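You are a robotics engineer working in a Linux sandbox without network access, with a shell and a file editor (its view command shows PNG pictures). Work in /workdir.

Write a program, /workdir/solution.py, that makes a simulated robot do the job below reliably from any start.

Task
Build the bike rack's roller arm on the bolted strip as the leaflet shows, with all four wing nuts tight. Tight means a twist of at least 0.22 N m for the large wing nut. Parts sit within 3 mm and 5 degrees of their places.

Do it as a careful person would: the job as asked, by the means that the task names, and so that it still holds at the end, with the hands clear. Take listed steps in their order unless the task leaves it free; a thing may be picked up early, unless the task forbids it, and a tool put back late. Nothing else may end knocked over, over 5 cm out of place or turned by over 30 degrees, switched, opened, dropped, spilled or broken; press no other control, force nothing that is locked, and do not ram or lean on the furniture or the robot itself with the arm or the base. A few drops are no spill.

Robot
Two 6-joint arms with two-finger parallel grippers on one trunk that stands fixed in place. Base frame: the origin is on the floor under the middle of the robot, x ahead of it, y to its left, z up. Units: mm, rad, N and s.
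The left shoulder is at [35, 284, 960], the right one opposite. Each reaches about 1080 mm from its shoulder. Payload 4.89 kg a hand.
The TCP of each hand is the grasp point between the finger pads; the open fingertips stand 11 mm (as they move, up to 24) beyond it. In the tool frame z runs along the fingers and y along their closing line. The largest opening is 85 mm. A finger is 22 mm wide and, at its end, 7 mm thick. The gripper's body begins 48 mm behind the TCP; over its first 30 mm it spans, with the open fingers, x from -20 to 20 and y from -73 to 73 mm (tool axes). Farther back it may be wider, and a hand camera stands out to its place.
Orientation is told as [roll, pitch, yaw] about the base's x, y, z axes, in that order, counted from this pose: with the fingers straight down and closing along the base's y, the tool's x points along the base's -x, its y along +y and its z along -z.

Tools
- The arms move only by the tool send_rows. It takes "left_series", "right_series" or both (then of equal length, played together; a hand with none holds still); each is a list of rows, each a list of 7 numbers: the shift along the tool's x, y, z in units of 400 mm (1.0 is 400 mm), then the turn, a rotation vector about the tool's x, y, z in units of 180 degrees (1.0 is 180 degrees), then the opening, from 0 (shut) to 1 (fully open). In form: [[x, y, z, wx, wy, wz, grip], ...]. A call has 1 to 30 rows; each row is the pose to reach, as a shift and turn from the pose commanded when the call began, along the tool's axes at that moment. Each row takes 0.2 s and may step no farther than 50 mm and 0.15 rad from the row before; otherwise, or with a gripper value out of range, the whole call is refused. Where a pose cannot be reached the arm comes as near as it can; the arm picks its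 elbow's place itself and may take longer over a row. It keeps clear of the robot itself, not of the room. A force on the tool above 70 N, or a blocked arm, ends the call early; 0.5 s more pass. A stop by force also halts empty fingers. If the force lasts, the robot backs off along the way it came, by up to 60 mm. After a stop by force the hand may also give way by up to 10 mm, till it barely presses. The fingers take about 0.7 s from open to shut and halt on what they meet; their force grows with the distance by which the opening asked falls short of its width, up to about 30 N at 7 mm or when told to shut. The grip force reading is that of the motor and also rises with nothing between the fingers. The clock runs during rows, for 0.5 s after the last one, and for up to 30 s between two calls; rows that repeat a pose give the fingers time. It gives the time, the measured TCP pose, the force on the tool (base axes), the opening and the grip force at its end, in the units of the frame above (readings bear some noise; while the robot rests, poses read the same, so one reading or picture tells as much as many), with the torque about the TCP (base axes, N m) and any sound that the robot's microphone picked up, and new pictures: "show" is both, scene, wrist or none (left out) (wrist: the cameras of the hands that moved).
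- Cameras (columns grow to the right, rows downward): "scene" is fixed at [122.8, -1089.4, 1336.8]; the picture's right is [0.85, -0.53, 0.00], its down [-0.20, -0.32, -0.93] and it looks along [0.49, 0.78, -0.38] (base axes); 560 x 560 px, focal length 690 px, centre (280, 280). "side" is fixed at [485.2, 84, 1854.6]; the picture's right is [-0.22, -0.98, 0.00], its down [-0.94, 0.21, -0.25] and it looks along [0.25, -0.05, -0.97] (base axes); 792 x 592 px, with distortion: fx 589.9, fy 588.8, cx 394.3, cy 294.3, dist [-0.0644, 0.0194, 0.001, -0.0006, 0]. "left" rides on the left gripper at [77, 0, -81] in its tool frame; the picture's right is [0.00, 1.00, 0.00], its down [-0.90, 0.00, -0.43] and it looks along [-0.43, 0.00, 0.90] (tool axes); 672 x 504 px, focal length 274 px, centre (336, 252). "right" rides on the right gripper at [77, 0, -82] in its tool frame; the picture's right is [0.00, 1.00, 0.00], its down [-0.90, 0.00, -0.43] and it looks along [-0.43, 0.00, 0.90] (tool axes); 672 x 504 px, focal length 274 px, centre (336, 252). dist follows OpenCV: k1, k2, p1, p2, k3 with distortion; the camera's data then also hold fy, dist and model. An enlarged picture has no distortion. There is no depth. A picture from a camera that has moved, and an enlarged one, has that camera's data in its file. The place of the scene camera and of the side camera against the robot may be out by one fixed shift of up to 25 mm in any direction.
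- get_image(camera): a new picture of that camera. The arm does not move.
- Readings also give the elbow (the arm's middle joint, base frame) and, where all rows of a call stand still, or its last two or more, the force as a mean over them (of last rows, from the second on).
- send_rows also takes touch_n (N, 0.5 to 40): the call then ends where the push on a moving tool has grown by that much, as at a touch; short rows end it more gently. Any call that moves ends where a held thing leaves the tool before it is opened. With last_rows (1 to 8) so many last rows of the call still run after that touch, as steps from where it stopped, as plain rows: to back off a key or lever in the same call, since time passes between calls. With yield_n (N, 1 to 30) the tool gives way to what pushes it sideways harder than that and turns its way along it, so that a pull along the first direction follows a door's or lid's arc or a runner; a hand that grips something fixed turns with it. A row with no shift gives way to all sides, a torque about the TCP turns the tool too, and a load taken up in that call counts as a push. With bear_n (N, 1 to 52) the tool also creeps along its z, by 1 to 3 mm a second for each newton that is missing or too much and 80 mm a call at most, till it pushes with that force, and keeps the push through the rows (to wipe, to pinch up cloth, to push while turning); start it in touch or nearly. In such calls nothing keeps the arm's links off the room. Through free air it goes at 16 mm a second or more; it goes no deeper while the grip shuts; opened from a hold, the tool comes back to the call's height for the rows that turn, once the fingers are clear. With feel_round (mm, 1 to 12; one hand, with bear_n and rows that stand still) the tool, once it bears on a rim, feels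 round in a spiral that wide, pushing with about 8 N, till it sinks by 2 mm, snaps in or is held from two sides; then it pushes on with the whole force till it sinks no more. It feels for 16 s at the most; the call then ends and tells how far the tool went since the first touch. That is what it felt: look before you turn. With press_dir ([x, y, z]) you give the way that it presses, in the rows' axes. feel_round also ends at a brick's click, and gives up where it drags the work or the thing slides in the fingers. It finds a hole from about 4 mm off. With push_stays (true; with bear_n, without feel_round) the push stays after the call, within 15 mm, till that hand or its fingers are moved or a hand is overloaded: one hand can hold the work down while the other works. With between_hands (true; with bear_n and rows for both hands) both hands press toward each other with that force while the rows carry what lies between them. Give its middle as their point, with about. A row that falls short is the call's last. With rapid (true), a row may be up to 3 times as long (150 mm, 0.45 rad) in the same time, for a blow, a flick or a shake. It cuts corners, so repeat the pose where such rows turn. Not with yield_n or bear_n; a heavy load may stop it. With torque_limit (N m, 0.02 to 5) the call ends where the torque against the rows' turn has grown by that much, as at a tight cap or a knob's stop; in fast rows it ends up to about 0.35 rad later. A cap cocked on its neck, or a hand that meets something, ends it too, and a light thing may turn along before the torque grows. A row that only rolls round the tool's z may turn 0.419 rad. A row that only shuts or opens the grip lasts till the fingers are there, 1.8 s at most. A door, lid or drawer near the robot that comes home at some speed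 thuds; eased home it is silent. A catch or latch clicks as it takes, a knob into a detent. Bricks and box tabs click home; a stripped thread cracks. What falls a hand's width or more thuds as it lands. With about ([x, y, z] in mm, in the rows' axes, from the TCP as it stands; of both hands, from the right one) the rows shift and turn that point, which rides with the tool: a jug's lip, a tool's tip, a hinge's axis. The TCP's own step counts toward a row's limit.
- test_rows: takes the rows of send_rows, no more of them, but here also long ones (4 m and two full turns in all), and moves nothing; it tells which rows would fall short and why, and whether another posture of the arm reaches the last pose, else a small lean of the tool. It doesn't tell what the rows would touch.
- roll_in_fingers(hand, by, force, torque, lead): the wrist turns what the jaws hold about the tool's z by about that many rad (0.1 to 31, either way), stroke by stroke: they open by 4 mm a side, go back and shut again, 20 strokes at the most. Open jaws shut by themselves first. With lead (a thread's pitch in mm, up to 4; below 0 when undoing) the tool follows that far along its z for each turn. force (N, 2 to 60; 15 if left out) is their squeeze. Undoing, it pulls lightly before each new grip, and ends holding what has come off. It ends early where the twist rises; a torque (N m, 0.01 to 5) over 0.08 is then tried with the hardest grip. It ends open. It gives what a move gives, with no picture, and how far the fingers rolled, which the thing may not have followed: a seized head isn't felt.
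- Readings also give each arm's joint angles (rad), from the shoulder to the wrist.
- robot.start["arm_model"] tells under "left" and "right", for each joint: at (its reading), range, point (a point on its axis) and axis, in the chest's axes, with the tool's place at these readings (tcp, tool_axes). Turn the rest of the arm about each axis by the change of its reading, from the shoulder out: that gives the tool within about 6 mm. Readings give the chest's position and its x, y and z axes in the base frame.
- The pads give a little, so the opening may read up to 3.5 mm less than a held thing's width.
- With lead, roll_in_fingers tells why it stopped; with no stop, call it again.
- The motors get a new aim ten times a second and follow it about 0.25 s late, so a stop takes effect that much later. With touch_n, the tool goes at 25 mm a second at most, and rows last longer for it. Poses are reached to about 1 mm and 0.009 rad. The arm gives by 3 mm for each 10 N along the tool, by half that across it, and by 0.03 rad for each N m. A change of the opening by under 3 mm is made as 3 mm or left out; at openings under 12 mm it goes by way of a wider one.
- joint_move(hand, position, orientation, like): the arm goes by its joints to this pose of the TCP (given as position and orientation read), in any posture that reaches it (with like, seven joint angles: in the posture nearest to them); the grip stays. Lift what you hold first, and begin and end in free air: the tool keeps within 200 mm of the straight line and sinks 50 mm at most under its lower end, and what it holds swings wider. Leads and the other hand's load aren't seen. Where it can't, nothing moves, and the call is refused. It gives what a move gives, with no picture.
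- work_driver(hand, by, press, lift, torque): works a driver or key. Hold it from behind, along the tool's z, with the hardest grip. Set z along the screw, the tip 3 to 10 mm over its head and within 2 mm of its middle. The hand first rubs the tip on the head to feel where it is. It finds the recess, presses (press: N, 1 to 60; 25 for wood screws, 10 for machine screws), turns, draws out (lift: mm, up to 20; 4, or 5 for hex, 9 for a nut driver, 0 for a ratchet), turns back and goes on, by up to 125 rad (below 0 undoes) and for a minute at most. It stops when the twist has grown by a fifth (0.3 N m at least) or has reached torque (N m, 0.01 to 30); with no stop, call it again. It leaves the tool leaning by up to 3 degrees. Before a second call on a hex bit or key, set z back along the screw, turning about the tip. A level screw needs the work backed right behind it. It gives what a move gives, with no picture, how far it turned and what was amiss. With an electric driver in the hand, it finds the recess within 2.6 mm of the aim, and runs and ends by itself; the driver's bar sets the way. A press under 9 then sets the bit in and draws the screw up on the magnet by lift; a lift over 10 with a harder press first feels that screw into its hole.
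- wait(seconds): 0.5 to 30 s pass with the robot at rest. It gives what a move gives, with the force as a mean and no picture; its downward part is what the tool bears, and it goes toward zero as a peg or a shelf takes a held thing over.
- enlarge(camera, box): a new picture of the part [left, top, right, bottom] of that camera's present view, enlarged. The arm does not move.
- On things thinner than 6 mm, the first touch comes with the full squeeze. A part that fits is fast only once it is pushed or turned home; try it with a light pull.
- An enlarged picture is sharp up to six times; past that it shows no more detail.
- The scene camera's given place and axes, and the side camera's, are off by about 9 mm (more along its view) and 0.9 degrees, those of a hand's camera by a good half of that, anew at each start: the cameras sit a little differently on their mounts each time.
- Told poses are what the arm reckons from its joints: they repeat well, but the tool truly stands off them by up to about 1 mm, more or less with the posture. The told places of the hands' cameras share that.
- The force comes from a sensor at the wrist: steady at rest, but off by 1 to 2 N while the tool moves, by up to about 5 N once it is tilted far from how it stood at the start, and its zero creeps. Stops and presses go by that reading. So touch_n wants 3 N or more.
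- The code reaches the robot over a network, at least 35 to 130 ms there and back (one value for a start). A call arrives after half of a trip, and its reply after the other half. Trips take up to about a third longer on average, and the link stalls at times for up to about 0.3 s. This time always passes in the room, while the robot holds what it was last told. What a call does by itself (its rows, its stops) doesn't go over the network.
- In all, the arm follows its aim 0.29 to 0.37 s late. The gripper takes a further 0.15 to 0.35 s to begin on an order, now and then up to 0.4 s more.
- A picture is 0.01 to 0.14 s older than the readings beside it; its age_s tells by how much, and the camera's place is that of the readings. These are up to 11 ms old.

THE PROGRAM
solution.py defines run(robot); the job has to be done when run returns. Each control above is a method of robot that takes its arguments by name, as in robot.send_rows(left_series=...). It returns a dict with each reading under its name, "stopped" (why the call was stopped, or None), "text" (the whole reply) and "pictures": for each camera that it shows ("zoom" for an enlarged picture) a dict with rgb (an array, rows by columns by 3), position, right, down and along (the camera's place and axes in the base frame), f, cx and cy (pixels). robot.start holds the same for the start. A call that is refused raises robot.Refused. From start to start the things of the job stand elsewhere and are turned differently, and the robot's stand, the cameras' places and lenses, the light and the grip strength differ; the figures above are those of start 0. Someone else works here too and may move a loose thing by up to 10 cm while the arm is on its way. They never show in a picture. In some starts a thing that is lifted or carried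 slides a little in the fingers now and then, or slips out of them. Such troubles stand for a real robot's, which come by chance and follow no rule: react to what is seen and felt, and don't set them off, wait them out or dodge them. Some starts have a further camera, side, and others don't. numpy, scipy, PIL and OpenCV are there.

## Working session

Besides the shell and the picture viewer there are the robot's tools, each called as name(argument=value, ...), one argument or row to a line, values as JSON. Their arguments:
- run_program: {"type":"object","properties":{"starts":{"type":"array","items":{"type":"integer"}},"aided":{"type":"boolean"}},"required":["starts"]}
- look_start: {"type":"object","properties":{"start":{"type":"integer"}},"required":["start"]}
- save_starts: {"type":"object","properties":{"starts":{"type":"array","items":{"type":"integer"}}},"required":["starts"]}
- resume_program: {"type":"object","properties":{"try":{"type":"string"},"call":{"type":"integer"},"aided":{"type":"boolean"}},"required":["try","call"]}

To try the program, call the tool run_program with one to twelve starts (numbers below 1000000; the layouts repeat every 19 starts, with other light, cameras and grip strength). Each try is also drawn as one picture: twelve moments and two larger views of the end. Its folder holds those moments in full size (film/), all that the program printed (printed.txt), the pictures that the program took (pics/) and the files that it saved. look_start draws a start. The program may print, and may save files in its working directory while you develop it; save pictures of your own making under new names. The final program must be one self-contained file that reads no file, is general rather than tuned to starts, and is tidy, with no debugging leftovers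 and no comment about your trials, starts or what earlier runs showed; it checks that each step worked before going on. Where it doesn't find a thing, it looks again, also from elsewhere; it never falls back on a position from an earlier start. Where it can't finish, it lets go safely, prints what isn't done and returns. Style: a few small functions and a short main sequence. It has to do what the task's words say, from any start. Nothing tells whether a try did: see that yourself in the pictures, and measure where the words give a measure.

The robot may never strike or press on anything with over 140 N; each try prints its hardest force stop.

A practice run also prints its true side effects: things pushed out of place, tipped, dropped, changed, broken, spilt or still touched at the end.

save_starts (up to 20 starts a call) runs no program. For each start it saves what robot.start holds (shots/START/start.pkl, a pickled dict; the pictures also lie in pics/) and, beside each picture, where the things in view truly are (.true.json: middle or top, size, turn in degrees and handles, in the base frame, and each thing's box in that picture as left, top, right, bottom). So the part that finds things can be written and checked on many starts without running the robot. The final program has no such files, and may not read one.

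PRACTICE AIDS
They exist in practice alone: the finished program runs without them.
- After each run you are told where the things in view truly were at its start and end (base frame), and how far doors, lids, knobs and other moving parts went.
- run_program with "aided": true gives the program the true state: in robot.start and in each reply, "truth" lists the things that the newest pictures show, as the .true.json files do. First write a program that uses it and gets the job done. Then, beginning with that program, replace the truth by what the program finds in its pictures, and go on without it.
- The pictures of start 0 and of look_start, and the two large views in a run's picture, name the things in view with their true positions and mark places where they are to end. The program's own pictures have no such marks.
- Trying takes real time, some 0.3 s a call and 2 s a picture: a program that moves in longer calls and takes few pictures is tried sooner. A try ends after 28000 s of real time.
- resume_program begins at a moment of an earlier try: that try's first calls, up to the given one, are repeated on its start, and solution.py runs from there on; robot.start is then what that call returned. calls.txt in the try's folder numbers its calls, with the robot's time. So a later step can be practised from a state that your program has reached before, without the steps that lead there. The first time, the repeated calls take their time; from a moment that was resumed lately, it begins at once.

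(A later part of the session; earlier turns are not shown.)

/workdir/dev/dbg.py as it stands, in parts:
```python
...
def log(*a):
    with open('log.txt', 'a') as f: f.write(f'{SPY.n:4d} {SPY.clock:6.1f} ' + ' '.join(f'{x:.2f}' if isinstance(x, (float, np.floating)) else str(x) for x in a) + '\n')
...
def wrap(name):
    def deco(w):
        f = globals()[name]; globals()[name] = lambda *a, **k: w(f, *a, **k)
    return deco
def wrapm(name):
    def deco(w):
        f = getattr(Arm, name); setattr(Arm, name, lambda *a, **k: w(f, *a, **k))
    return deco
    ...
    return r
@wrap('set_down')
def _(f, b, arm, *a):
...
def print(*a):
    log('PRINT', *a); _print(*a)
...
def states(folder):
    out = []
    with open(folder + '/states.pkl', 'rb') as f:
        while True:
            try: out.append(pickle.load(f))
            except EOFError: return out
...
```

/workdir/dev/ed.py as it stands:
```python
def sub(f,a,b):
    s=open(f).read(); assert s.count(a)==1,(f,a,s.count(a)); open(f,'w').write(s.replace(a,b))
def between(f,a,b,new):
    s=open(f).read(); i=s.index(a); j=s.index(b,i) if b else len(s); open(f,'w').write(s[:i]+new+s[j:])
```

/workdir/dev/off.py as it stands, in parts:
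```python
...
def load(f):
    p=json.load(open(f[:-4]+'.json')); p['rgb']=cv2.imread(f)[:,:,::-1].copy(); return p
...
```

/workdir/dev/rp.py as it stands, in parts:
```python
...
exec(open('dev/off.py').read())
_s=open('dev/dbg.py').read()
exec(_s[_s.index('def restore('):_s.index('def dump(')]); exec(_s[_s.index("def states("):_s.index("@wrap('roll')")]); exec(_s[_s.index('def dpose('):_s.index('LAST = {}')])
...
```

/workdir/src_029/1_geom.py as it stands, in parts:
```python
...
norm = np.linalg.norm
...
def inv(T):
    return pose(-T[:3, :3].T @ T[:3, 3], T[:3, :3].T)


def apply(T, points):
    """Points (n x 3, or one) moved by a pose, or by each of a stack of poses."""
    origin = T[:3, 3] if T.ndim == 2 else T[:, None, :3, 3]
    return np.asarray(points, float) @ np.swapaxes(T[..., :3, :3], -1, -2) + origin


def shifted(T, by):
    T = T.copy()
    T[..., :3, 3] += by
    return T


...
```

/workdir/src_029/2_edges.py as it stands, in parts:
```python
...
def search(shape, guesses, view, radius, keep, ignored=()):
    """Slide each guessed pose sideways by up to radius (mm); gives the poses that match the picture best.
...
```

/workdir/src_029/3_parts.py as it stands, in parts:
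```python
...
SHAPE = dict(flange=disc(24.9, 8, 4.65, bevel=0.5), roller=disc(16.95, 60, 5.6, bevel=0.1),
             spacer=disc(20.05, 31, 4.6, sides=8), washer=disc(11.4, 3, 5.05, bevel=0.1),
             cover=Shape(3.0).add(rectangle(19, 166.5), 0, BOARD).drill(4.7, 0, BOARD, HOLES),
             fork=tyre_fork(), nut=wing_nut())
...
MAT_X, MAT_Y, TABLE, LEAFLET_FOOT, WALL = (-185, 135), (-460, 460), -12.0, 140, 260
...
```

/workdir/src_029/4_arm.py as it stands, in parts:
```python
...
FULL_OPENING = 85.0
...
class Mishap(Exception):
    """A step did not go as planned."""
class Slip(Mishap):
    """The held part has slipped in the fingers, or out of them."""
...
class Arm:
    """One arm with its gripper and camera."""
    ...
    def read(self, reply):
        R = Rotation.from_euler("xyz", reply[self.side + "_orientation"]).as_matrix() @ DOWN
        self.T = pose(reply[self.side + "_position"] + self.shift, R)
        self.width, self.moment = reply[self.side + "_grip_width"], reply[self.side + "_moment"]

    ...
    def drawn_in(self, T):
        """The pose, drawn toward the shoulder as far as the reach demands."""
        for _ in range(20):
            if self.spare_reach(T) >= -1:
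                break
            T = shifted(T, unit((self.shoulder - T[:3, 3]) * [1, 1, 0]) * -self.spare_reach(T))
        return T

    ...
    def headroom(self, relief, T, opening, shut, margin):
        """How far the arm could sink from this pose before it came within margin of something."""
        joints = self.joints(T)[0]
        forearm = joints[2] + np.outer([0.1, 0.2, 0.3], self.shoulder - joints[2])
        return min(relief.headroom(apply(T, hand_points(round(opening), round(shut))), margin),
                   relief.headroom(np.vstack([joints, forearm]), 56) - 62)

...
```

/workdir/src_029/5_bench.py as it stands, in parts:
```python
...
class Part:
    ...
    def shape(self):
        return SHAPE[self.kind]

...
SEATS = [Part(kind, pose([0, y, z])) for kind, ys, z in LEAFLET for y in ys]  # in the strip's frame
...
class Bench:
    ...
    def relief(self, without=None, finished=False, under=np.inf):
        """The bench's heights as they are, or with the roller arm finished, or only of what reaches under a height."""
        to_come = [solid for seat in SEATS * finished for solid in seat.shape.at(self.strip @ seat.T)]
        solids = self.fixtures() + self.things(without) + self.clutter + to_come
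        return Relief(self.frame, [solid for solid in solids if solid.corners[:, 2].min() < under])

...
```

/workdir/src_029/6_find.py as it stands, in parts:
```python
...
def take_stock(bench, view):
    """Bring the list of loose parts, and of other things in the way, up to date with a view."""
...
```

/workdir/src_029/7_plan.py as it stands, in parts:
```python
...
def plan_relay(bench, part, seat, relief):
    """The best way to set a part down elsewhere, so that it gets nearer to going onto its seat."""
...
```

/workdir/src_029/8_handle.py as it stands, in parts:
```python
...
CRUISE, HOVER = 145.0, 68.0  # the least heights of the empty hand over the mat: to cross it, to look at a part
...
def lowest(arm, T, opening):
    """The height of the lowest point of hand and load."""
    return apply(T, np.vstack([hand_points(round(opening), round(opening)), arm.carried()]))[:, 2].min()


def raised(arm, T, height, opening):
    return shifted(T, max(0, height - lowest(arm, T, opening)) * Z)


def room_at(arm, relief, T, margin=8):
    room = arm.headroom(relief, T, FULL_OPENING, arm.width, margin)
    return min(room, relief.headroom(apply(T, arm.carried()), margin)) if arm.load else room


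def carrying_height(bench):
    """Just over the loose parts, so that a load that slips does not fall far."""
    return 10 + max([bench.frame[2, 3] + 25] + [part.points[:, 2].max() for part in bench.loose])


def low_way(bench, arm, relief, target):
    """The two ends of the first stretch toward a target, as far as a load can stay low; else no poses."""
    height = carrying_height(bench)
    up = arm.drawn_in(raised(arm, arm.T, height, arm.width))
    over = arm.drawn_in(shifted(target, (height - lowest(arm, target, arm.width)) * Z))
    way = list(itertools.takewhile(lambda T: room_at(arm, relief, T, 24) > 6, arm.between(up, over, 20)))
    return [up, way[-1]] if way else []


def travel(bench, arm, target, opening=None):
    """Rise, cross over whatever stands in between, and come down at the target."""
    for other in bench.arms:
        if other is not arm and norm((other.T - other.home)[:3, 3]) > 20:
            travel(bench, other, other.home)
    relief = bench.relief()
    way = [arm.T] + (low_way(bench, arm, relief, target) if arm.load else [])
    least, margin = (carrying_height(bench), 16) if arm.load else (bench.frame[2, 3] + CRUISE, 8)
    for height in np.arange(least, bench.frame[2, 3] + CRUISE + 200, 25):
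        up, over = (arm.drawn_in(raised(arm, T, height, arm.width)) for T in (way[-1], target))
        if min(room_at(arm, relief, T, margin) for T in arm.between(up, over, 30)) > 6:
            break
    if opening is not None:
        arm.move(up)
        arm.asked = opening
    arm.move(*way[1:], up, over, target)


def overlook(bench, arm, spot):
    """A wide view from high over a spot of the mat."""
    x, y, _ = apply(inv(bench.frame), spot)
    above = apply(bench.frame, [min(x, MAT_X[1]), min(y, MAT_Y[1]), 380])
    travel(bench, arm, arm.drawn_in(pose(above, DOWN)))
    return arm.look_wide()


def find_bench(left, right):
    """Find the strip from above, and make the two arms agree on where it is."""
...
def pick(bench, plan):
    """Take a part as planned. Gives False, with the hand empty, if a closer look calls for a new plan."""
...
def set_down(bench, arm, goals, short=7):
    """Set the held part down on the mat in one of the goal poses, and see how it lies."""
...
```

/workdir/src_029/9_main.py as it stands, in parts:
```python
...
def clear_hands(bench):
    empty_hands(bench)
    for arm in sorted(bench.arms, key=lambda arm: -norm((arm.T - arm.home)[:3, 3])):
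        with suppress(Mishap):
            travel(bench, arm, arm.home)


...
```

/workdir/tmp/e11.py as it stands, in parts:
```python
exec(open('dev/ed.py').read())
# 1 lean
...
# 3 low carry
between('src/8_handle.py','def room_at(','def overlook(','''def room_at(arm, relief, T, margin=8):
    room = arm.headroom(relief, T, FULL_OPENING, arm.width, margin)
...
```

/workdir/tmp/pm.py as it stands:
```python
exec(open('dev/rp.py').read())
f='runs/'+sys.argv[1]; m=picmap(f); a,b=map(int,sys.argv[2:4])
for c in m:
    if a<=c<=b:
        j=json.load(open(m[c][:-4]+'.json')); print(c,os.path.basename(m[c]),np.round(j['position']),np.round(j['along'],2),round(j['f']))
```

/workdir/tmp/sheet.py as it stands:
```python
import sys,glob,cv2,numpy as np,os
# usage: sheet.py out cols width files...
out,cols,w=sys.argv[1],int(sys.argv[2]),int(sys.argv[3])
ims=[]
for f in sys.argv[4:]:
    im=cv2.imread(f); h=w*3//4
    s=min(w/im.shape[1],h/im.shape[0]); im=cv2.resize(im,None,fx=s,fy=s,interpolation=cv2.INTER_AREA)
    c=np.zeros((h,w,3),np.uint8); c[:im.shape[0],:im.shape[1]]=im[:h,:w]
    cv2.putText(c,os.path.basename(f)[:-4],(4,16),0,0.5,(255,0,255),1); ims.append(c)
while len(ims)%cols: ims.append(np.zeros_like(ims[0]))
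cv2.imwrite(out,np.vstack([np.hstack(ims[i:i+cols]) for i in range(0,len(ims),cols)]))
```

View /workdir/tmp/s1.png

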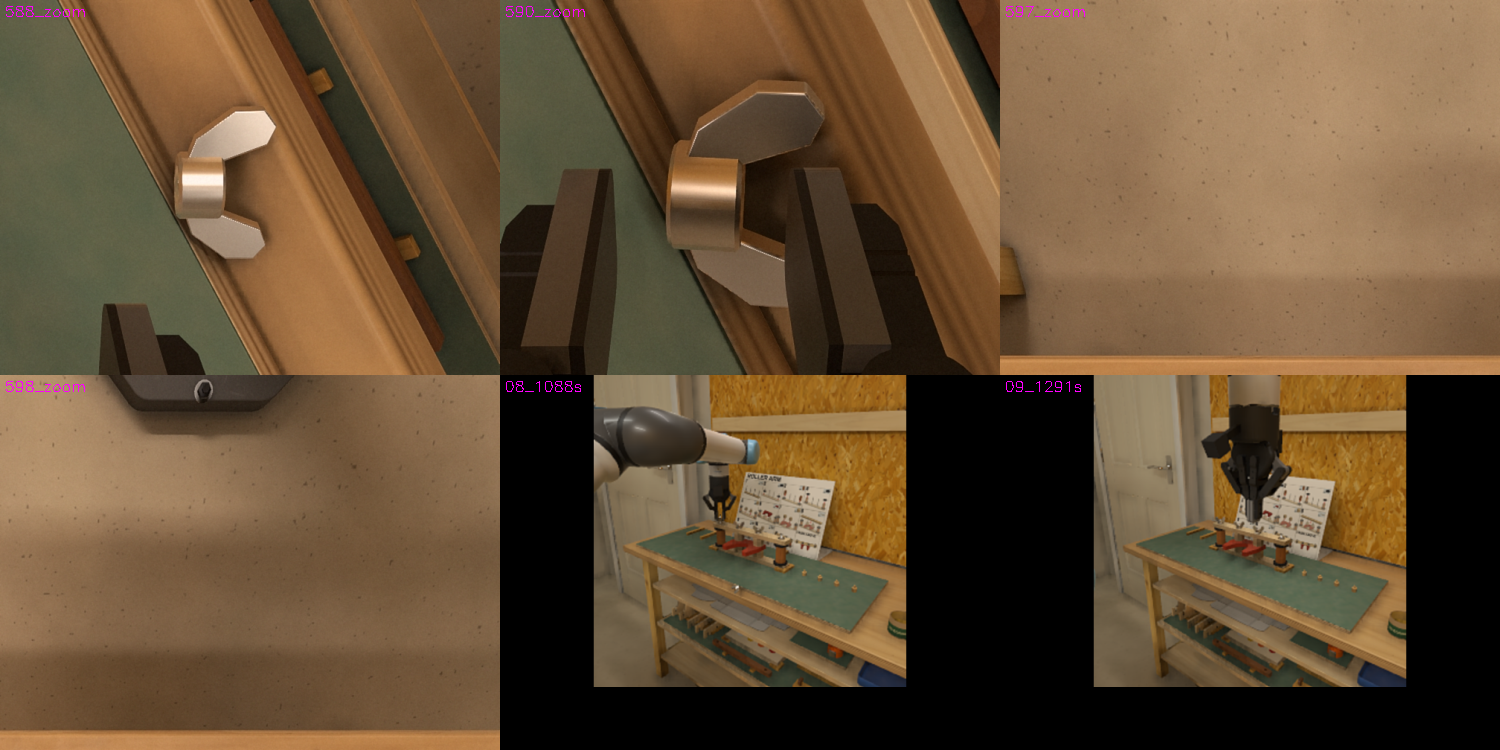

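```bash
cd /workdir && python3 tmp/pm.py 029_start185 150 345 | awk '{print}' | cut -c1-90
```

```text
152 181_zoom.png [ 764. -206. 1010.] [ 0.44  0.01 -0.9 ] 754
160 190_zoom.png [ 744. -211.  904.] [ 0.44 -0.   -0.9 ] 1069
164 195_zoom.png [924. 132. 947.] [ 0.    0.03 -1.  ] 455
166 197_zoom.png [926. 133. 890.] [ 0.    0.03 -1.  ] 382
169 200_zoom.png [ 779. -185. 1017.] [-0.    0.02 -1.  ] 390
176 208_zoom.png [ 820. -198.  940.] [ 0.01  0.03 -1.  ] 452
181 213_zoom.png [ 737. -573.  922.] [ 0.35 -0.25 -0.9 ] 908
183 215_zoom.png [ 739. -574.  872.] [ 0.35 -0.24 -0.9 ] 929
186 219_zoom.png [ 763. -115. 1008.] [ 0.43  0.   -0.9 ] 779
193 226_zoom.png [ 744. -120.  933.] [ 0.43 -0.   -0.9 ] 932
197 231_zoom.png [1035. -428.  936.] [-0.32 -0.06 -0.95] 989
199 233_zoom.png [1033. -425.  880.] [-0.31 -0.06 -0.95] 1011
203 237_zoom.png [ 831. -220. 1039.] [-0.06  0.06 -1.  ] 929
217 252_zoom.png [ 824. -214. 1039.] [-0.04  0.04 -1.  ] 908
234 270_zoom.png [ 823. -215. 1040.] [-0.03  0.05 -1.  ] 910
251 288_zoom.png [ 822. -215. 1039.] [-0.03  0.05 -1.  ] 914
268 306_zoom.png [ 824. -215. 1039.] [-0.04  0.04 -1.  ] 902
274 313_zoom.png [ 905. -469.  940.] [-0.01  0.06 -1.  ] 924
278 317_zoom.png [ 906. -467.  952.] [-0.01  0.06 -1.  ] 924
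280 319_zoom.png [ 791. -484. 1213.] [ 0.43 -0.   -0.9 ] 868
281 320_zoom.png [ 791. -484. 1213.] [ 0.43 -0.   -0.9 ] 868
282 321_zoom.png [ 791. -484. 1213.] [ 0.43 -0.   -0.9 ] 868
283 322_zoom.png [ 791. -484. 1213.] [ 0.43 -0.   -0.9 ] 868
286 325_zoom.png [ 844. -446.  921.] [ 0.38 -0.24 -0.89] 884
288 327_zoom.png [ 846. -446.  869.] [ 0.38 -0.24 -0.9 ] 910
292 332_zoom.png [ 761. -204. 1006.] [ 0.44 -0.01 -0.9 ] 770
299 339_zoom.png [ 742. -211.  930.] [ 0.45 -0.01 -0.89] 932
302 342_zoom.png [ 916. -244.  922.] [ 0.06  0.44 -0.9 ] 302
306 346_zoom.png [ 780. -283.  989.] [ 0.    0.44 -0.9 ] 274
315 356_zoom.png [ 822. -245.  942.] [-0.01  0.44 -0.9 ] 274
318 359_zoom.png [ 768. -457.  925.] [ 0.3   0.31 -0.9 ] 1352
320 361_zoom.png [ 767. -456.  866.] [ 0.3   0.31 -0.9 ] 1366
324 365_zoom.png [756. -42. 992.] [ 0.42  0.11 -0.9 ] 1104
331 373_zoom.png [746. -45. 963.] [ 0.42  0.11 -0.9 ] 1366
334 376_zoom.png [ 745. -460.  925.] [ 0.43  0.02 -0.9 ] 1076
336 378_zoom.png [ 744. -459.  865.] [ 0.44  0.02 -0.9 ] 1366
340 382_zoom.png [ 749. -128.  992.] [ 0.43  0.   -0.9 ] 1187
```

```bash
cd /workdir && P=runs/029_start185/pics; python3 tmp/sheet.py tmp/s1.png 3 500 $P/231_zoom.png $P/233_zoom.png $P/237_zoom.png $P/252_zoom.png $P/270_zoom.png $P/306_zoom.png
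```

```text
(no output)
```

View /workdir/tmp/s1.png

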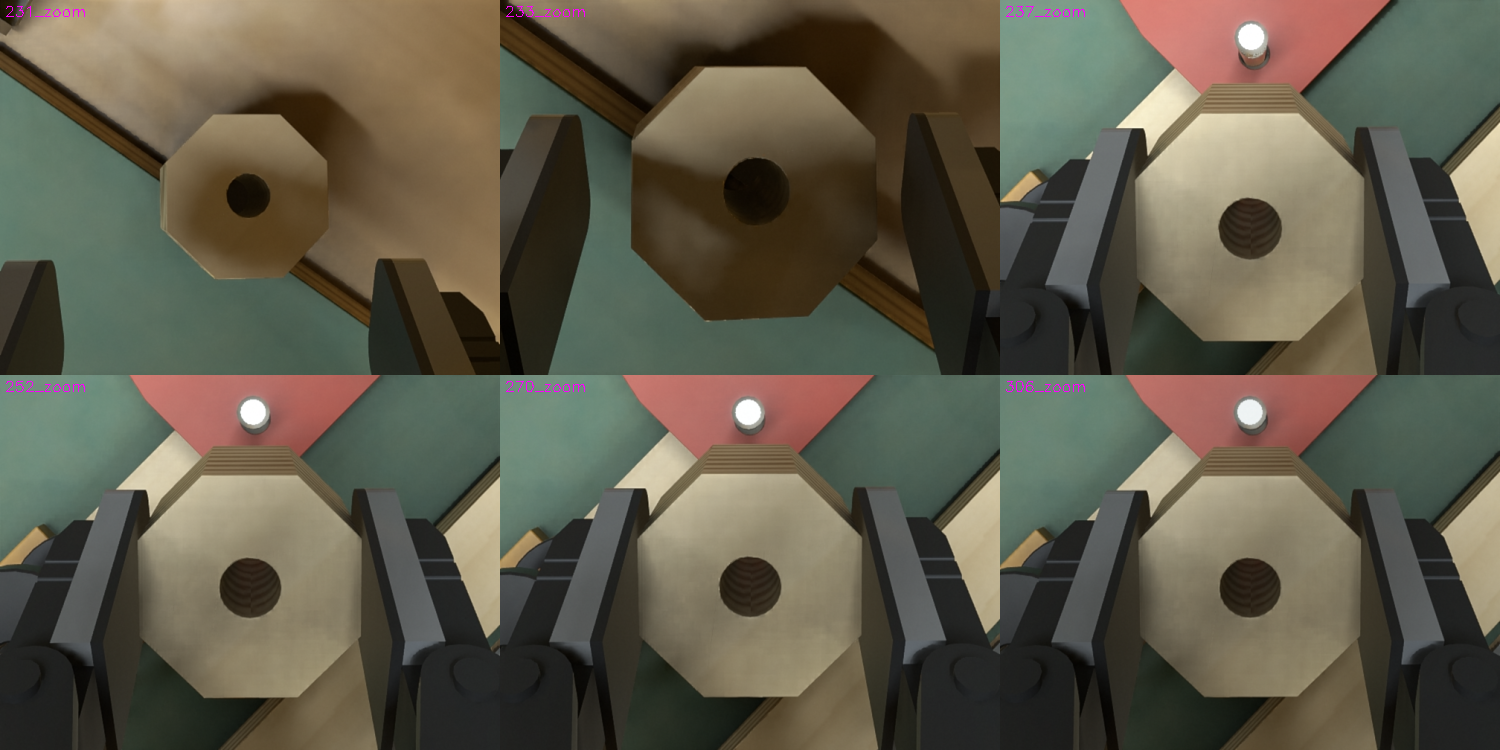

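```bash
cd /workdir && cat dev/x5.py; python3 - <<'EOF'
exec(open('dev/rp.py').read())
seen={}
for f in sorted(glob.glob('runs/02[5-8]_start*')):
    n=int(f.split('start')[1])
    if n%19 in seen or not os.path.exists(f+'/states.pkl'): continue
    st=next(s for s in states(f) if s['tag']=='fill'); seen[n%19]=f
    out=[]
    for kind,T,*_ in st['loose']:
        x,y,z=apply(inv(st['frame'])@T,SHAPE[kind].centre)
        if x<-145 or y>445: out.append('%s(%.0f,%.0f,%.0f)'%(kind,x,y,z))
    print(n%19,f,*out)
EOF
```

```text
# ================= drop test (dev): tries whose folder/slot says so drop each part once while carrying
import re
def _mode():
    m = re.search(r'start(\d+)', os.getcwd())
    if m: return 5000 <= int(m.group(1)) < 6000, int(m.group(1))
    for k in range(99):
        try: os.mkdir('/workdir/tmp/slots/%d' % k); return k % 2 == 1, k
        except FileExistsError: pass
DROPPING, _seed = _mode(); RNG = np.random.default_rng(_seed); ARMED = [False]
if DROPPING:
    CAP = 2500
    @wrap('fill')
    def _(f, b, seat):
        ARMED[0] = RNG.random() < dict(fork=0.6, cover=0.6, flange=0.4, roller=0.6, spacer=0.5, washer=0.7, nut=0.5)[seat.kind] and RNG.uniform(3, 60 if seat.kind == 'nut' else 36)
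        try: f(b, seat)
        except Mishap as e:
            log('PRINT FAILED', e); raise
    @wrapm('send')
    def _(f, arm, rows, **k):
        if ARMED[0] and arm.load and not k and len(rows) >= 3:
            if ARMED[0] >= len(rows) - 1: ARMED[0] = max(ARMED[0] - len(rows), 1)
            else:
                rows = np.array(rows, float); n = int(ARMED[0]); ARMED[0] = False
                rows[n:, 6] = min(85, arm.grasp.width + 10); lost, arm.load = arm.load, None
                f(arm, rows[:n + 4]); lost.T = arm.T @ arm.held
                log('PRINT DROP', lost.kind, apply(inv(BENCH.frame), lost.centre).round()); raise Slip('dropped')
        return f(arm, rows, **k)
    def run_down(arm):
        for _ in range(2): regrip(arm); roll(arm, stroke_left(arm), 22.5)
        arm.grip(TURNING_OPENING)
    def try_nut(*a): return True
5 runs/025_start119 flange(-147,350,4) flange(-171,450,4) spacer(-147,-412,15) spacer(-160,-119,15)
6 runs/025_start120 nut(-156,54,8) flange(-180,435,4) flange(-179,308,5) flange(68,451,3)
7 runs/025_start121 flange(-127,469,2) nut(-199,-332,-3)
8 runs/025_start122 flange(-157,258,3) nut(-146,-285,7) spacer(-152,-412,14)
10 runs/025_start124 nut(-159,-48,8) flange(-164,325,5) flange(50,448,4)
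11 runs/025_start125 flange(-40,462,2) flange(-158,235,3) flange(-167,449,4) nut(-146,-431,9) nut(-150,-267,8)
12 runs/025_start126 flange(-182,448,3) flange(-11,446,4) nut(-179,-181,7) spacer(-171,-425,15)
15 runs/025_start129 flange(-159,439,3) flange(-164,329,4) spacer(-150,-81,15)
16 runs/025_start130 flange(-121,452,4) spacer(-150,-217,16) nut(-178,-62,8)
17 runs/025_start131 flange(-167,44,4) flange(-152,310,5) nut(-166,-315,8) nut(-148,-390,8) nut(-198,-112,-2)
14 runs/025_start6018 flange(-190,469,1) flange(-166,114,4) nut(-158,-50,8) nut(-145,-447,8)
0 runs/027_start133 flange(44,465,1) flange(-175,392,4) flange(-42,460,4) nut(-148,-429,9) nut(-161,-314,8)
13 runs/027_start146 flange(-187,158,4) flange(-159,63,4) flange(-164,336,5) nut(-146,-358,8) nut(-152,-251,8) nut(-195,-83,-0)
4 runs/027_start5058 flange(-184,330,5) nut(-162,-380,8) spacer(-196,-124,10)
1 runs/028_start172 flange(-153,80,4) flange(-42,460,4) flange(-178,322,5) flange(59,452,4) nut(-146,-435,8)
2 runs/028_start173 flange(-173,362,4) flange(-156,449,4) nut(-150,-404,8) spacer(-179,-269,15)
3 runs/028_start174 flange(-176,237,3) flange(-161,405,4) flange(-50,454,3) nut(-151,-256,7) nut(-149,-355,8)
9 runs/028_start180 flange(-165,65,4) flange(-182,152,4) spacer(-162,-355,15) spacer(-199,-174,10)
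```

```bash
cd /workdir && python3 - <<'EOF'
exec(open('dev/ed.py').read())
f='src/8_handle.py'
sub(f, """def room_at(arm, relief, T, margin=8):
    room = arm.headroom(relief, T, FULL_OPENING, arm.width, margin)
""", """def room_at(arm, relief, T, margin=8, opening=FULL_OPENING):
    room = arm.headroom(relief, T, opening, arm.width, margin)
""")
between(f, "def low_way(", "def travel(", '''def inward(bench, arm, relief):
    """Two poses that lift a load just clear and draw it in from the table's edge; else no poses."""
    x, y, _ = apply(inv(bench.frame) @ arm.T @ arm.held, arm.load.shape.centre)
    by = bench.frame[:3, :3] @ [max(0, MAT_X[0] + 45 - x), min(0, MAT_Y[1] - 20 - y), 6]
    for height, share in itertools.product((9, 22), (1, 0.6)) if norm(by) > 10 else ():
        up = raised(arm, arm.T, bench.frame[2, 3] + height, arm.width)
        if min(room_at(arm, relief, T, 6, arm.width) for T in arm.between(up, shifted(up, share * by), 10)) > 6:
            return [up, shifted(up, share * by)]
    return []


def low_way(bench, arm, relief, start, target):
    """The two ends of the first stretch toward a target, as far as a load can stay low; else no poses."""
    height = carrying_height(bench)
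    up = arm.drawn_in(raised(arm, start, height, arm.width))
    over = arm.drawn_in(shifted(target, (height - lowest(arm, target, arm.width)) * Z))
    way = list(itertools.takewhile(lambda T: room_at(arm, relief, T, 24) > 6, arm.between(up, over, 20)))
    return [up, way[-1]] if way else []


''')
sub(f, """    relief = bench.relief()
    way = [arm.T] + (low_way(bench, arm, relief, target) if arm.load else [])
    least, margin = (carrying_height(bench), 16) if arm.load else (bench.frame[2, 3] + CRUISE, 8)
""", """    relief, way = bench.relief(), [arm.T]
    if arm.load:
        way += inward(bench, arm, relief)
        way += low_way(bench, arm, relief, way[-1], target)
    least, margin = (carrying_height(bench), 16) if arm.load else (bench.frame[2, 3] + CRUISE, 8)
""")
sub('dev/dbg.py', "@wrap('set_down')", """@wrap('inward')
def _(f, b, arm, relief):
    r = f(b, arm, relief); c = apply(inv(b.frame) @ arm.T @ arm.held, arm.load.shape.centre)
    if r or c[0] < -150 or c[1] > 450: log('  inward', arm.load.kind, c, *[(T - arm.T)[:3, 3] for T in r])
    return r
@wrap('set_down')""")
EOF
cat > dev/x7.py <<'EOF'


# ================= edge test (dev): take the parts nearest to the table's edge, and open the fingers early in the carry
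import re
_n = int(re.search(r'start(\d+)', os.getcwd()).group(1)); RNG = np.random.default_rng(_n); ARMED = [False]
if _n // 1000 % 2: inward = lambda *a: []
@wrapm('send')
def _(f, arm, rows, **k):
    if ARMED[0] is not False and arm.load and not k and len(rows) >= 4:
        rows = np.array(rows, float); n = ARMED[0]; ARMED[0] = False
        rows[n:, 6] = min(85, arm.grasp.width + 10); lost, arm.load = arm.load, None
        f(arm, rows[:n + 4]); lost.T = arm.T @ arm.held
        raise Slip('dropped')
    return f(arm, rows, **k)
def _run(robot):
    global BENCH
    BENCH = bench = find_bench(Arm(robot, "left"), Arm(robot, "right"))
    rel = lambda p: apply(inv(bench.frame), p.centre).round()
    for part in sorted([p for p in bench.loose if rel(p)[0] < -160], key=lambda p: rel(p)[0])[:3]:
        was, seat = rel(part), next(s for s in SEATS if s.kind == part.kind)
        try:
            for _ in range(3):
                plan = plan_relay(bench, part, seat, bench.relief(part))
                if not plan.part: raise Mishap('no plan')
                if pick(bench, plan): break
            ARMED[0] = n = int(RNG.integers(0, 3)); set_down(bench, plan.arm, plan.goals)
        except Mishap as e:
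            known = [p.centre for p in bench.loose]
            view = overlook(bench, plan.arm, part.centre + 60 * X); take_stock(bench, view)
            new = [p for p in bench.loose if p.kind == part.kind and min(norm(p.centre - c) for c in known) > 8]
            print(part.kind, was, e, n, '->', [rel(p) for p in new])
    clear_hands(bench)
EOF
bash dev/mk.sh dev/dbg.py dev/x7.py; python3 -c "
for base in (8000,9000):
    print([next(n for n in range(base,base+19) if n%19==l) for l in (7,17,13,9,12,4)])"
```

```text
[8006, 8016, 8012, 8008, 8011, 8003]
[9013, 9004, 9000, 9015, 9018, 9010]
```

run_program(
  starts=[8006,8016,8012,8008,9013,9004,9000,9015],
)

```text
start 8006: the program ran to its end; ended at 89 s after 34 calls; force stops 0; side effects: none; picture: runs/030_start8006/film.png
truly, at the start (base frame, mm): tyre flange middle [693.0, 453.0, 753.0], turned -172.0 degrees; tyre flange middle [809.0, 374.0, 756.0], turned -73.0 degrees; oiled roller middle [876.0, 198.0, 782.0], turned 96.0 degrees; tyre flange middle [765.0, 289.0, 756.0], turned -46.0 degrees; tyre flange middle [676.0, 104.0, 756.0], turned -136.0 degrees; oiled roller middle [694.0, 222.0, 782.0], turned -145.0 degrees; short spacer middle [905.0, -245.0, 767.0], turned -90.0 degrees; short spacer middle [894.0, -370.0, 767.0], turned -113.0 degrees; short spacer middle [752.0, -313.0, 767.0], turned -88.0 degrees; short spacer middle [932.0, -307.0, 767.0], turned 52.0 degrees; tyre fork middle [892.0, 315.0, 771.0], turned -90.0 degrees; cover strip middle [920.0, -15.0, 771.0], turned -90.0 degrees; wide washer middle [820.0, -250.0, 765.0], turned -90.0 degrees; wide washer middle [820.0, -305.0, 765.0], turned -90.0 degrees; wide washer middle [820.0, -360.0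, 765.0], turned -90.0 degrees; wide washer middle [820.0, -415.0, 765.0], turned -90.0 degrees
truly, at the end (base frame, mm): tyre flange middle [693.0, 453.0, 753.0], turned -172.0 degrees; tyre flange middle [809.0, 374.0, 756.0], turned -73.0 degrees; oiled roller middle [876.0, 198.0, 782.0], turned 96.0 degrees; tyre flange middle [765.0, 289.0, 756.0], turned -46.0 degrees; tyre flange middle [676.0, 104.0, 756.0], turned -136.0 degrees; oiled roller middle [694.0, 222.0, 782.0], turned -145.0 degrees; short spacer middle [905.0, -245.0, 767.0], turned -90.0 degrees; short spacer middle [894.0, -370.0, 767.0], turned -113.0 degrees; short spacer middle [752.0, -313.0, 767.0], turned -88.0 degrees; short spacer middle [932.0, -307.0, 767.0], turned 52.0 degrees; tyre fork middle [892.0, 315.0, 771.0], turned -90.0 degrees; cover strip middle [920.0, -15.0, 771.0], turned -90.0 degrees; wide washer middle [820.0, -250.0, 765.0], turned -90.0 degrees; wide washer middle [820.0, -305.0, 765.0], turned -90.0 degrees; wide washer middle [820.0, -360.0, 765.0], turned -90.0 degrees; wide washer middle [820.0, -415.0, 765.0], turned -90.0 degrees
nut [-196. -335.   -2.] dropped 2 -> [array([-138., -330.,    7.])]

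start 8016: the program ran to its end; ended at 167 s after 68 calls; force stops 0; side effects: none; picture: runs/030_start8016/film.png
truly, at the start (base frame, mm): tyre flange middle [869.0, 271.0, 756.0], turned -74.0 degrees; tyre flange middle [692.0, 223.0, 756.0], turned 44.0 degrees; oiled roller middle [692.0, 52.0, 782.0], turned -27.0 degrees; tyre flange middle [668.0, 145.0, 756.0], turned -169.0 degrees; tyre flange middle [653.0, -121.0, 756.0], turned -159.0 degrees; oiled roller middle [752.0, 17.0, 782.0], turned 99.0 degrees; short spacer middle [745.0, -380.0, 767.0], turned -4.0 degrees; short spacer middle [934.0, -523.0, 767.0], turned -26.0 degrees; short spacer middle [767.0, -538.0, 767.0], turned 103.0 degrees; short spacer middle [871.0, -490.0, 767.0], turned 63.0 degrees; tyre fork middle [892.0, 165.0, 771.0], turned -90.0 degrees; cover strip middle [920.0, -165.0, 771.0], turned -90.0 degrees; wide washer middle [820.0, -400.0, 765.0], turned -90.0 degrees; wide washer middle [820.0, -455.0, 765.0], turned -90.0 degrees; wide washer middle [820.0, -510.0, 765.0], turned -90.0 degrees; wide washer middle [820.0, -565.0, 765.0], turned -90.0 degrees
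truly, at the end (base frame, mm): tyre flange middle [869.0, 271.0, 756.0], turned -74.0 degrees; tyre flange middle [692.0, 223.0, 756.0], turned 44.0 degrees; oiled roller middle [692.0, 52.0, 782.0], turned -27.0 degrees; tyre flange middle [668.0, 145.0, 756.0], turned -169.0 degrees; tyre flange middle [681.0, -122.0, 756.0], turned -159.0 degrees; oiled roller middle [752.0, 17.0, 782.0], turned 99.0 degrees; short spacer middle [745.0, -380.0, 767.0], turned -4.0 degrees; short spacer middle [934.0, -523.0, 767.0], turned -26.0 degrees; short spacer middle [767.0, -538.0, 767.0], turned 103.0 degrees; short spacer middle [871.0, -490.0, 767.0], turned 63.0 degrees; tyre fork middle [892.0, 165.0, 771.0], turned -90.0 degrees; cover strip middle [920.0, -165.0, 771.0], turned -90.0 degrees; wide washer middle [820.0, -400.0, 765.0], turned -90.0 degrees; wide washer middle [820.0, -455.0, 765.0], turned -90.0 degrees; wide washer middle [820.0, -510.0, 765.0], turned -90.0 degrees; wide washer middle [820.0, -565.0, 765.0], turned -90.0 degrees
nut [-198. -113.   -1.] dropped 0 -> [array([-199., -116.,   -4.])]
flange [-167.   43.    4.] dropped 2 -> [array([-140.,   43.,    3.])]
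nut [-166. -315.    9.] dropped 2 -> [array([-137., -324.,    7.])]

start 8012: the program ran to its end; ended at 123 s after 56 calls; force stops 0; side effects: arm flange11 on the floor; picture: runs/030_start8012/film.png
truly, at the start (base frame, mm): tyre flange middle [561.0, 48.0, 756.0], turned 111.0 degrees; tyre flange middle [714.0, 289.0, 756.0], turned 75.0 degrees; oiled roller middle [659.0, 175.0, 782.0], turned 126.0 degrees; tyre flange middle [556.0, 321.0, 756.0], turned 33.0 degrees; tyre flange middle [533.0, 143.0, 755.0], turned -171.0 degrees; oiled roller middle [794.0, 182.0, 782.0], turned 4.0 degrees; short spacer middle [805.0, -245.0, 767.0], turned -90.0 degrees; short spacer middle [622.0, -293.0, 767.0], turned 178.0 degrees; short spacer middle [790.0, -343.0, 767.0], turned -76.0 degrees; short spacer middle [656.0, -456.0, 767.0], turned -77.0 degrees; tyre fork middle [792.0, 315.0, 771.0], turned -90.0 degrees; cover strip middle [820.0, -15.0, 771.0], turned -90.0 degrees; wide washer middle [720.0, -250.0, 765.0], turned -90.0 degrees; wide washer middle [720.0, -305.0, 765.0], turned -90.0 degrees; wide washer middle [720.0, -360.0, 765.0], turned -90.0 degrees; wide washer middle [720.0, -415.0, 765.0], turned -90.0 degrees
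truly, at the end (base frame, mm): tyre flange middle [561.0, 48.0, 756.0], turned 111.0 degrees; tyre flange middle [714.0, 289.0, 756.0], turned 75.0 degrees; oiled roller middle [659.0, 175.0, 782.0], turned 126.0 degrees; tyre flange middle [593.0, 375.0, 756.0], turned 33.0 degrees; tyre flange middle [431.0, 143.0, 4.0], turned -163.0 degrees; oiled roller middle [794.0, 182.0, 782.0], turned 4.0 degrees; short spacer middle [805.0, -245.0, 767.0], turned -90.0 degrees; short spacer middle [622.0, -293.0, 767.0], turned 178.0 degrees; short spacer middle [790.0, -343.0, 767.0], turned -76.0 degrees; short spacer middle [656.0, -456.0, 767.0], turned -77.0 degrees; tyre fork middle [792.0, 315.0, 771.0], turned -90.0 degrees; cover strip middle [820.0, -15.0, 771.0], turned -90.0 degrees; wide washer middle [720.0, -250.0, 765.0], turned -90.0 degrees; wide washer middle [720.0, -305.0, 765.0], turned -90.0 degrees; wide washer middle [720.0, -360.0, 765.0], turned -90.0 degrees; wide washer middle [720.0, -415.0, 765.0], turned -90.0 degrees
nut [-195.  -84.    2.] dropped 0 -> [array([-210.,  -85.,   -4.])]
flange [-187.  158.    5.] dropped 0 -> []
flange [-164.  336.    5.] the flange is not where it was 0 -> [array([-127.,  390.,    6.])]

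start 8008: the program ran to its end; ended at 115 s after 56 calls; force stops 0; side effects: none; picture: runs/030_start8008/film.png
truly, at the start (base frame, mm): tyre flange middle [586.0, 315.0, 756.0], turned -100.0 degrees; tyre flange middle [699.0, 316.0, 756.0], turned -99.0 degrees; oiled roller middle [602.0, 43.0, 782.0], turned -103.0 degrees; tyre flange middle [555.0, -50.0, 756.0], turned 126.0 degrees; tyre flange middle [538.0, 37.0, 756.0], turned -81.0 degrees; oiled roller middle [766.0, 98.0, 782.0], turned 153.0 degrees; short spacer middle [522.0, -290.0, 763.0], turned 7.0 degrees; short spacer middle [559.0, -470.0, 767.0], turned -12.0 degrees; short spacer middle [841.0, -421.0, 767.0], turned -69.0 degrees; short spacer middle [852.0, -515.0, 767.0], turned 155.0 degrees; tyre fork middle [792.0, 215.0, 771.0], turned -90.0 degrees; cover strip middle [820.0, -115.0, 771.0], turned -90.0 degrees; wide washer middle [720.0, -350.0, 765.0], turned -90.0 degrees; wide washer middle [720.0, -405.0, 765.0], turned -90.0 degrees; wide washer middle [720.0, -460.0, 765.0], turned -90.0 degrees; wide washer middle [720.0, -515.0, 765.0], turned -90.0 degrees
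truly, at the end (base frame, mm): tyre flange middle [586.0, 315.0, 756.0], turned -100.0 degrees; tyre flange middle [699.0, 316.0, 756.0], turned -99.0 degrees; oiled roller middle [602.0, 43.0, 782.0], turned -103.0 degrees; tyre flange middle [565.0, -50.0, 756.0], turned 128.0 degrees; tyre flange middle [538.0, 37.0, 756.0], turned -82.0 degrees; oiled roller middle [766.0, 98.0, 782.0], turned 153.0 degrees; short spacer middle [575.0, -290.0, 767.0], turned 7.0 degrees; short spacer middle [559.0, -470.0, 767.0], turned -12.0 degrees; short spacer middle [841.0, -421.0, 767.0], turned -69.0 degrees; short spacer middle [852.0, -515.0, 767.0], turned 155.0 degrees; tyre fork middle [792.0, 215.0, 771.0], turned -90.0 degrees; cover strip middle [820.0, -115.0, 771.0], turned -90.0 degrees; wide washer middle [720.0, -350.0, 765.0], turned -90.0 degrees; wide washer middle [720.0, -405.0, 765.0], turned -90.0 degrees; wide washer middle [720.0, -460.0, 765.0], turned -90.0 degrees; wide washer middle [720.0, -515.0, 765.0], turned -90.0 degrees
spacer [-198. -175.   10.] dropped 2 -> [array([-144., -176.,   15.])]
flange [-182.  151.    4.] dropped 0 -> [array([-182.,  152.,    3.])]
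flange [-165.   65.    4.] dropped 1 -> [array([-154.,   64.,    3.])]

start 9013: the program ran to its end; ended at 97 s after 34 calls; force stops 0; side effects: none; picture: runs/030_start9013/film.png
truly, at the start (base frame, mm): tyre flange middle [693.0, 453.0, 753.0], turned -172.0 degrees; tyre flange middle [809.0, 374.0, 756.0], turned -73.0 degrees; oiled roller middle [876.0, 198.0, 782.0], turned 96.0 degrees; tyre flange middle [765.0, 289.0, 756.0], turned -46.0 degrees; tyre flange middle [676.0, 104.0, 756.0], turned -136.0 degrees; oiled roller middle [694.0, 222.0, 782.0], turned -145.0 degrees; short spacer middle [905.0, -245.0, 767.0], turned -90.0 degrees; short spacer middle [894.0, -370.0, 767.0], turned -113.0 degrees; short spacer middle [752.0, -313.0, 767.0], turned -88.0 degrees; short spacer middle [932.0, -307.0, 767.0], turned 52.0 degrees; tyre fork middle [892.0, 315.0, 771.0], turned -90.0 degrees; cover strip middle [920.0, -15.0, 771.0], turned -90.0 degrees; wide washer middle [820.0, -250.0, 765.0], turned -90.0 degrees; wide washer middle [820.0, -305.0, 765.0], turned -90.0 degrees; wide washer middle [820.0, -360.0, 765.0], turned -90.0 degrees; wide washer middle [820.0, -415.0, 765.0], turned -90.0 degrees
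truly, at the end (base frame, mm): tyre flange middle [693.0, 453.0, 753.0], turned -172.0 degrees; tyre flange middle [809.0, 374.0, 756.0], turned -73.0 degrees; oiled roller middle [876.0, 198.0, 782.0], turned 96.0 degrees; tyre flange middle [765.0, 289.0, 756.0], turned -46.0 degrees; tyre flange middle [676.0, 104.0, 756.0], turned -136.0 degrees; oiled roller middle [694.0, 222.0, 782.0], turned -145.0 degrees; short spacer middle [905.0, -245.0, 767.0], turned -90.0 degrees; short spacer middle [894.0, -370.0, 767.0], turned -113.0 degrees; short spacer middle [752.0, -313.0, 767.0], turned -88.0 degrees; short spacer middle [932.0, -307.0, 767.0], turned 52.0 degrees; tyre fork middle [892.0, 315.0, 771.0], turned -90.0 degrees; cover strip middle [920.0, -15.0, 771.0], turned -90.0 degrees; wide washer middle [820.0, -250.0, 765.0], turned -90.0 degrees; wide washer middle [820.0, -305.0, 765.0], turned -90.0 degrees; wide washer middle [820.0, -360.0, 765.0], turned -90.0 degrees; wide washer middle [820.0, -415.0, 765.0], turned -90.0 degrees
nut [-196. -334.   -2.] dropped 0 -> [array([-195., -331.,   -1.])]

start 9004: the program ran to its end; ended at 163 s after 65 calls; force stops 0; side effects: none; picture: runs/030_start9004/film.png
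truly, at the start (base frame, mm): tyre flange middle [869.0, 271.0, 756.0], turned -74.0 degrees; tyre flange middle [692.0, 223.0, 756.0], turned 44.0 degrees; oiled roller middle [692.0, 52.0, 782.0], turned -27.0 degrees; tyre flange middle [668.0, 145.0, 756.0], turned -169.0 degrees; tyre flange middle [653.0, -121.0, 756.0], turned -159.0 degrees; oiled roller middle [752.0, 17.0, 782.0], turned 99.0 degrees; short spacer middle [745.0, -380.0, 767.0], turned -4.0 degrees; short spacer middle [934.0, -523.0, 767.0], turned -26.0 degrees; short spacer middle [767.0, -538.0, 767.0], turned 103.0 degrees; short spacer middle [871.0, -490.0, 767.0], turned 63.0 degrees; tyre fork middle [892.0, 165.0, 771.0], turned -90.0 degrees; cover strip middle [920.0, -165.0, 771.0], turned -90.0 degrees; wide washer middle [820.0, -400.0, 765.0], turned -90.0 degrees; wide washer middle [820.0, -455.0, 765.0], turned -90.0 degrees; wide washer middle [820.0, -510.0, 765.0], turned -90.0 degrees; wide washer middle [820.0, -565.0, 765.0], turned -90.0 degrees
truly, at the end (base frame, mm): tyre flange middle [869.0, 271.0, 756.0], turned -74.0 degrees; tyre flange middle [692.0, 223.0, 756.0], turned 44.0 degrees; oiled roller middle [692.0, 52.0, 782.0], turned -27.0 degrees; tyre flange middle [668.0, 145.0, 756.0], turned -169.0 degrees; tyre flange middle [653.0, -120.0, 756.0], turned -162.0 degrees; oiled roller middle [752.0, 17.0, 782.0], turned 99.0 degrees; short spacer middle [745.0, -380.0, 767.0], turned -4.0 degrees; short spacer middle [934.0, -523.0, 767.0], turned -26.0 degrees; short spacer middle [767.0, -538.0, 767.0], turned 103.0 degrees; short spacer middle [871.0, -490.0, 767.0], turned 63.0 degrees; tyre fork middle [892.0, 165.0, 771.0], turned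 -90.0 degrees; cover strip middle [920.0, -165.0, 771.0], turned -90.0 degrees; wide washer middle [820.0, -400.0, 765.0], turned -90.0 degrees; wide washer middle [820.0, -455.0, 765.0], turned -90.0 degrees; wide washer middle [820.0, -510.0, 765.0], turned -90.0 degrees; wide washer middle [820.0, -565.0, 765.0], turned -90.0 degrees
nut [-199. -112.   -3.] dropped 2 -> []
flange [-167.   44.    4.] dropped 2 -> [array([-167.,   44.,    3.])]
nut [-166. -316.    8.] dropped 2 -> [array([-167., -309.,   11.])]

start 9000: the program ran to its end; ended at 129 s after 57 calls; force stops 0; side effects: arm flange11 on the floor; picture: runs/030_start9000/film.png
truly, at the start (base frame, mm): tyre flange middle [561.0, 48.0, 756.0], turned 111.0 degrees; tyre flange middle [714.0, 289.0, 756.0], turned 75.0 degrees; oiled roller middle [659.0, 175.0, 782.0], turned 126.0 degrees; tyre flange middle [556.0, 321.0, 756.0], turned 33.0 degrees; tyre flange middle [533.0, 143.0, 755.0], turned -171.0 degrees; oiled roller middle [794.0, 182.0, 782.0], turned 4.0 degrees; short spacer middle [805.0, -245.0, 767.0], turned -90.0 degrees; short spacer middle [622.0, -293.0, 767.0], turned 178.0 degrees; short spacer middle [790.0, -343.0, 767.0], turned -76.0 degrees; short spacer middle [656.0, -456.0, 767.0], turned -77.0 degrees; tyre fork middle [792.0, 315.0, 771.0], turned -90.0 degrees; cover strip middle [820.0, -15.0, 771.0], turned -90.0 degrees; wide washer middle [720.0, -250.0, 765.0], turned -90.0 degrees; wide washer middle [720.0, -305.0, 765.0], turned -90.0 degrees; wide washer middle [720.0, -360.0, 765.0], turned -90.0 degrees; wide washer middle [720.0, -415.0, 765.0], turned -90.0 degrees
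truly, at the end (base frame, mm): tyre flange middle [561.0, 48.0, 756.0], turned 111.0 degrees; tyre flange middle [714.0, 289.0, 756.0], turned 75.0 degrees; oiled roller middle [659.0, 175.0, 782.0], turned 126.0 degrees; tyre flange middle [556.0, 322.0, 756.0], turned 34.0 degrees; tyre flange middle [594.0, 141.0, 4.0], turned -64.0 degrees; oiled roller middle [794.0, 182.0, 782.0], turned 4.0 degrees; short spacer middle [805.0, -245.0, 767.0], turned -90.0 degrees; short spacer middle [622.0, -293.0, 767.0], turned 178.0 degrees; short spacer middle [790.0, -343.0, 767.0], turned -76.0 degrees; short spacer middle [656.0, -456.0, 767.0], turned -77.0 degrees; tyre fork middle [792.0, 315.0, 771.0], turned -90.0 degrees; cover strip middle [820.0, -15.0, 771.0], turned -90.0 degrees; wide washer middle [720.0, -250.0, 765.0], turned -90.0 degrees; wide washer middle [720.0, -305.0, 765.0], turned -90.0 degrees; wide washer middle [720.0, -360.0, 765.0], turned -90.0 degrees; wide washer middle [720.0, -415.0, 765.0], turned -90.0 degrees
nut [-196.  -82.   -1.] dropped 1 -> []
flange [-187.  158.    4.] dropped 0 -> []
flange [-164.  336.    4.] dropped 0 -> [array([-164.,  337.,   10.])]

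start 9015: the program ran to its end; ended at 116 s after 55 calls; force stops 0; side effects: arm spacer00 on the floor; picture: runs/030_start9015/film.png
truly, at the start (base frame, mm): tyre flange middle [586.0, 315.0, 756.0], turned -100.0 degrees; tyre flange middle [699.0, 316.0, 756.0], turned -99.0 degrees; oiled roller middle [602.0, 43.0, 782.0], turned -103.0 degrees; tyre flange middle [555.0, -50.0, 756.0], turned 126.0 degrees; tyre flange middle [538.0, 37.0, 756.0], turned -81.0 degrees; oiled roller middle [766.0, 98.0, 782.0], turned 153.0 degrees; short spacer middle [522.0, -290.0, 763.0], turned 7.0 degrees; short spacer middle [559.0, -470.0, 767.0], turned -12.0 degrees; short spacer middle [841.0, -421.0, 767.0], turned -69.0 degrees; short spacer middle [852.0, -515.0, 767.0], turned 155.0 degrees; tyre fork middle [792.0, 215.0, 771.0], turned -90.0 degrees; cover strip middle [820.0, -115.0, 771.0], turned -90.0 degrees; wide washer middle [720.0, -350.0, 765.0], turned -90.0 degrees; wide washer middle [720.0, -405.0, 765.0], turned -90.0 degrees; wide washer middle [720.0, -460.0, 765.0], turned -90.0 degrees; wide washer middle [720.0, -515.0, 765.0], turned -90.0 degrees
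truly, at the end (base frame, mm): tyre flange middle [586.0, 315.0, 756.0], turned -100.0 degrees; tyre flange middle [699.0, 316.0, 756.0], turned -99.0 degrees; oiled roller middle [645.0, -26.0, 782.0], turned -100.0 degrees; tyre flange middle [556.0, -50.0, 756.0], turned 130.0 degrees; tyre flange middle [558.0, 62.0, 756.0], turned -74.0 degrees; oiled roller middle [766.0, 98.0, 782.0], turned 153.0 degrees; short spacer middle [369.0, -285.0, 18.0], turned 151.0 degrees; short spacer middle [559.0, -470.0, 767.0], turned -12.0 degrees; short spacer middle [841.0, -421.0, 767.0], turned -69.0 degrees; short spacer middle [852.0, -515.0, 767.0], turned 155.0 degrees; tyre fork middle [792.0, 215.0, 771.0], turned -90.0 degrees; cover strip middle [820.0, -115.0, 771.0], turned -90.0 degrees; wide washer middle [720.0, -350.0, 765.0], turned -90.0 degrees; wide washer middle [720.0, -405.0, 765.0], turned -90.0 degrees; wide washer middle [720.0, -460.0, 765.0], turned -90.0 degrees; wide washer middle [720.0, -515.0, 765.0], turned -90.0 degrees
spacer [-198. -175.   10.] dropped 1 -> []
flange [-182.  152.    4.] dropped 2 -> [array([-162.,  176.,    3.])]
flange [-165.   65.    5.] dropped 1 -> [array([-163.,   64.,    3.])]
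```

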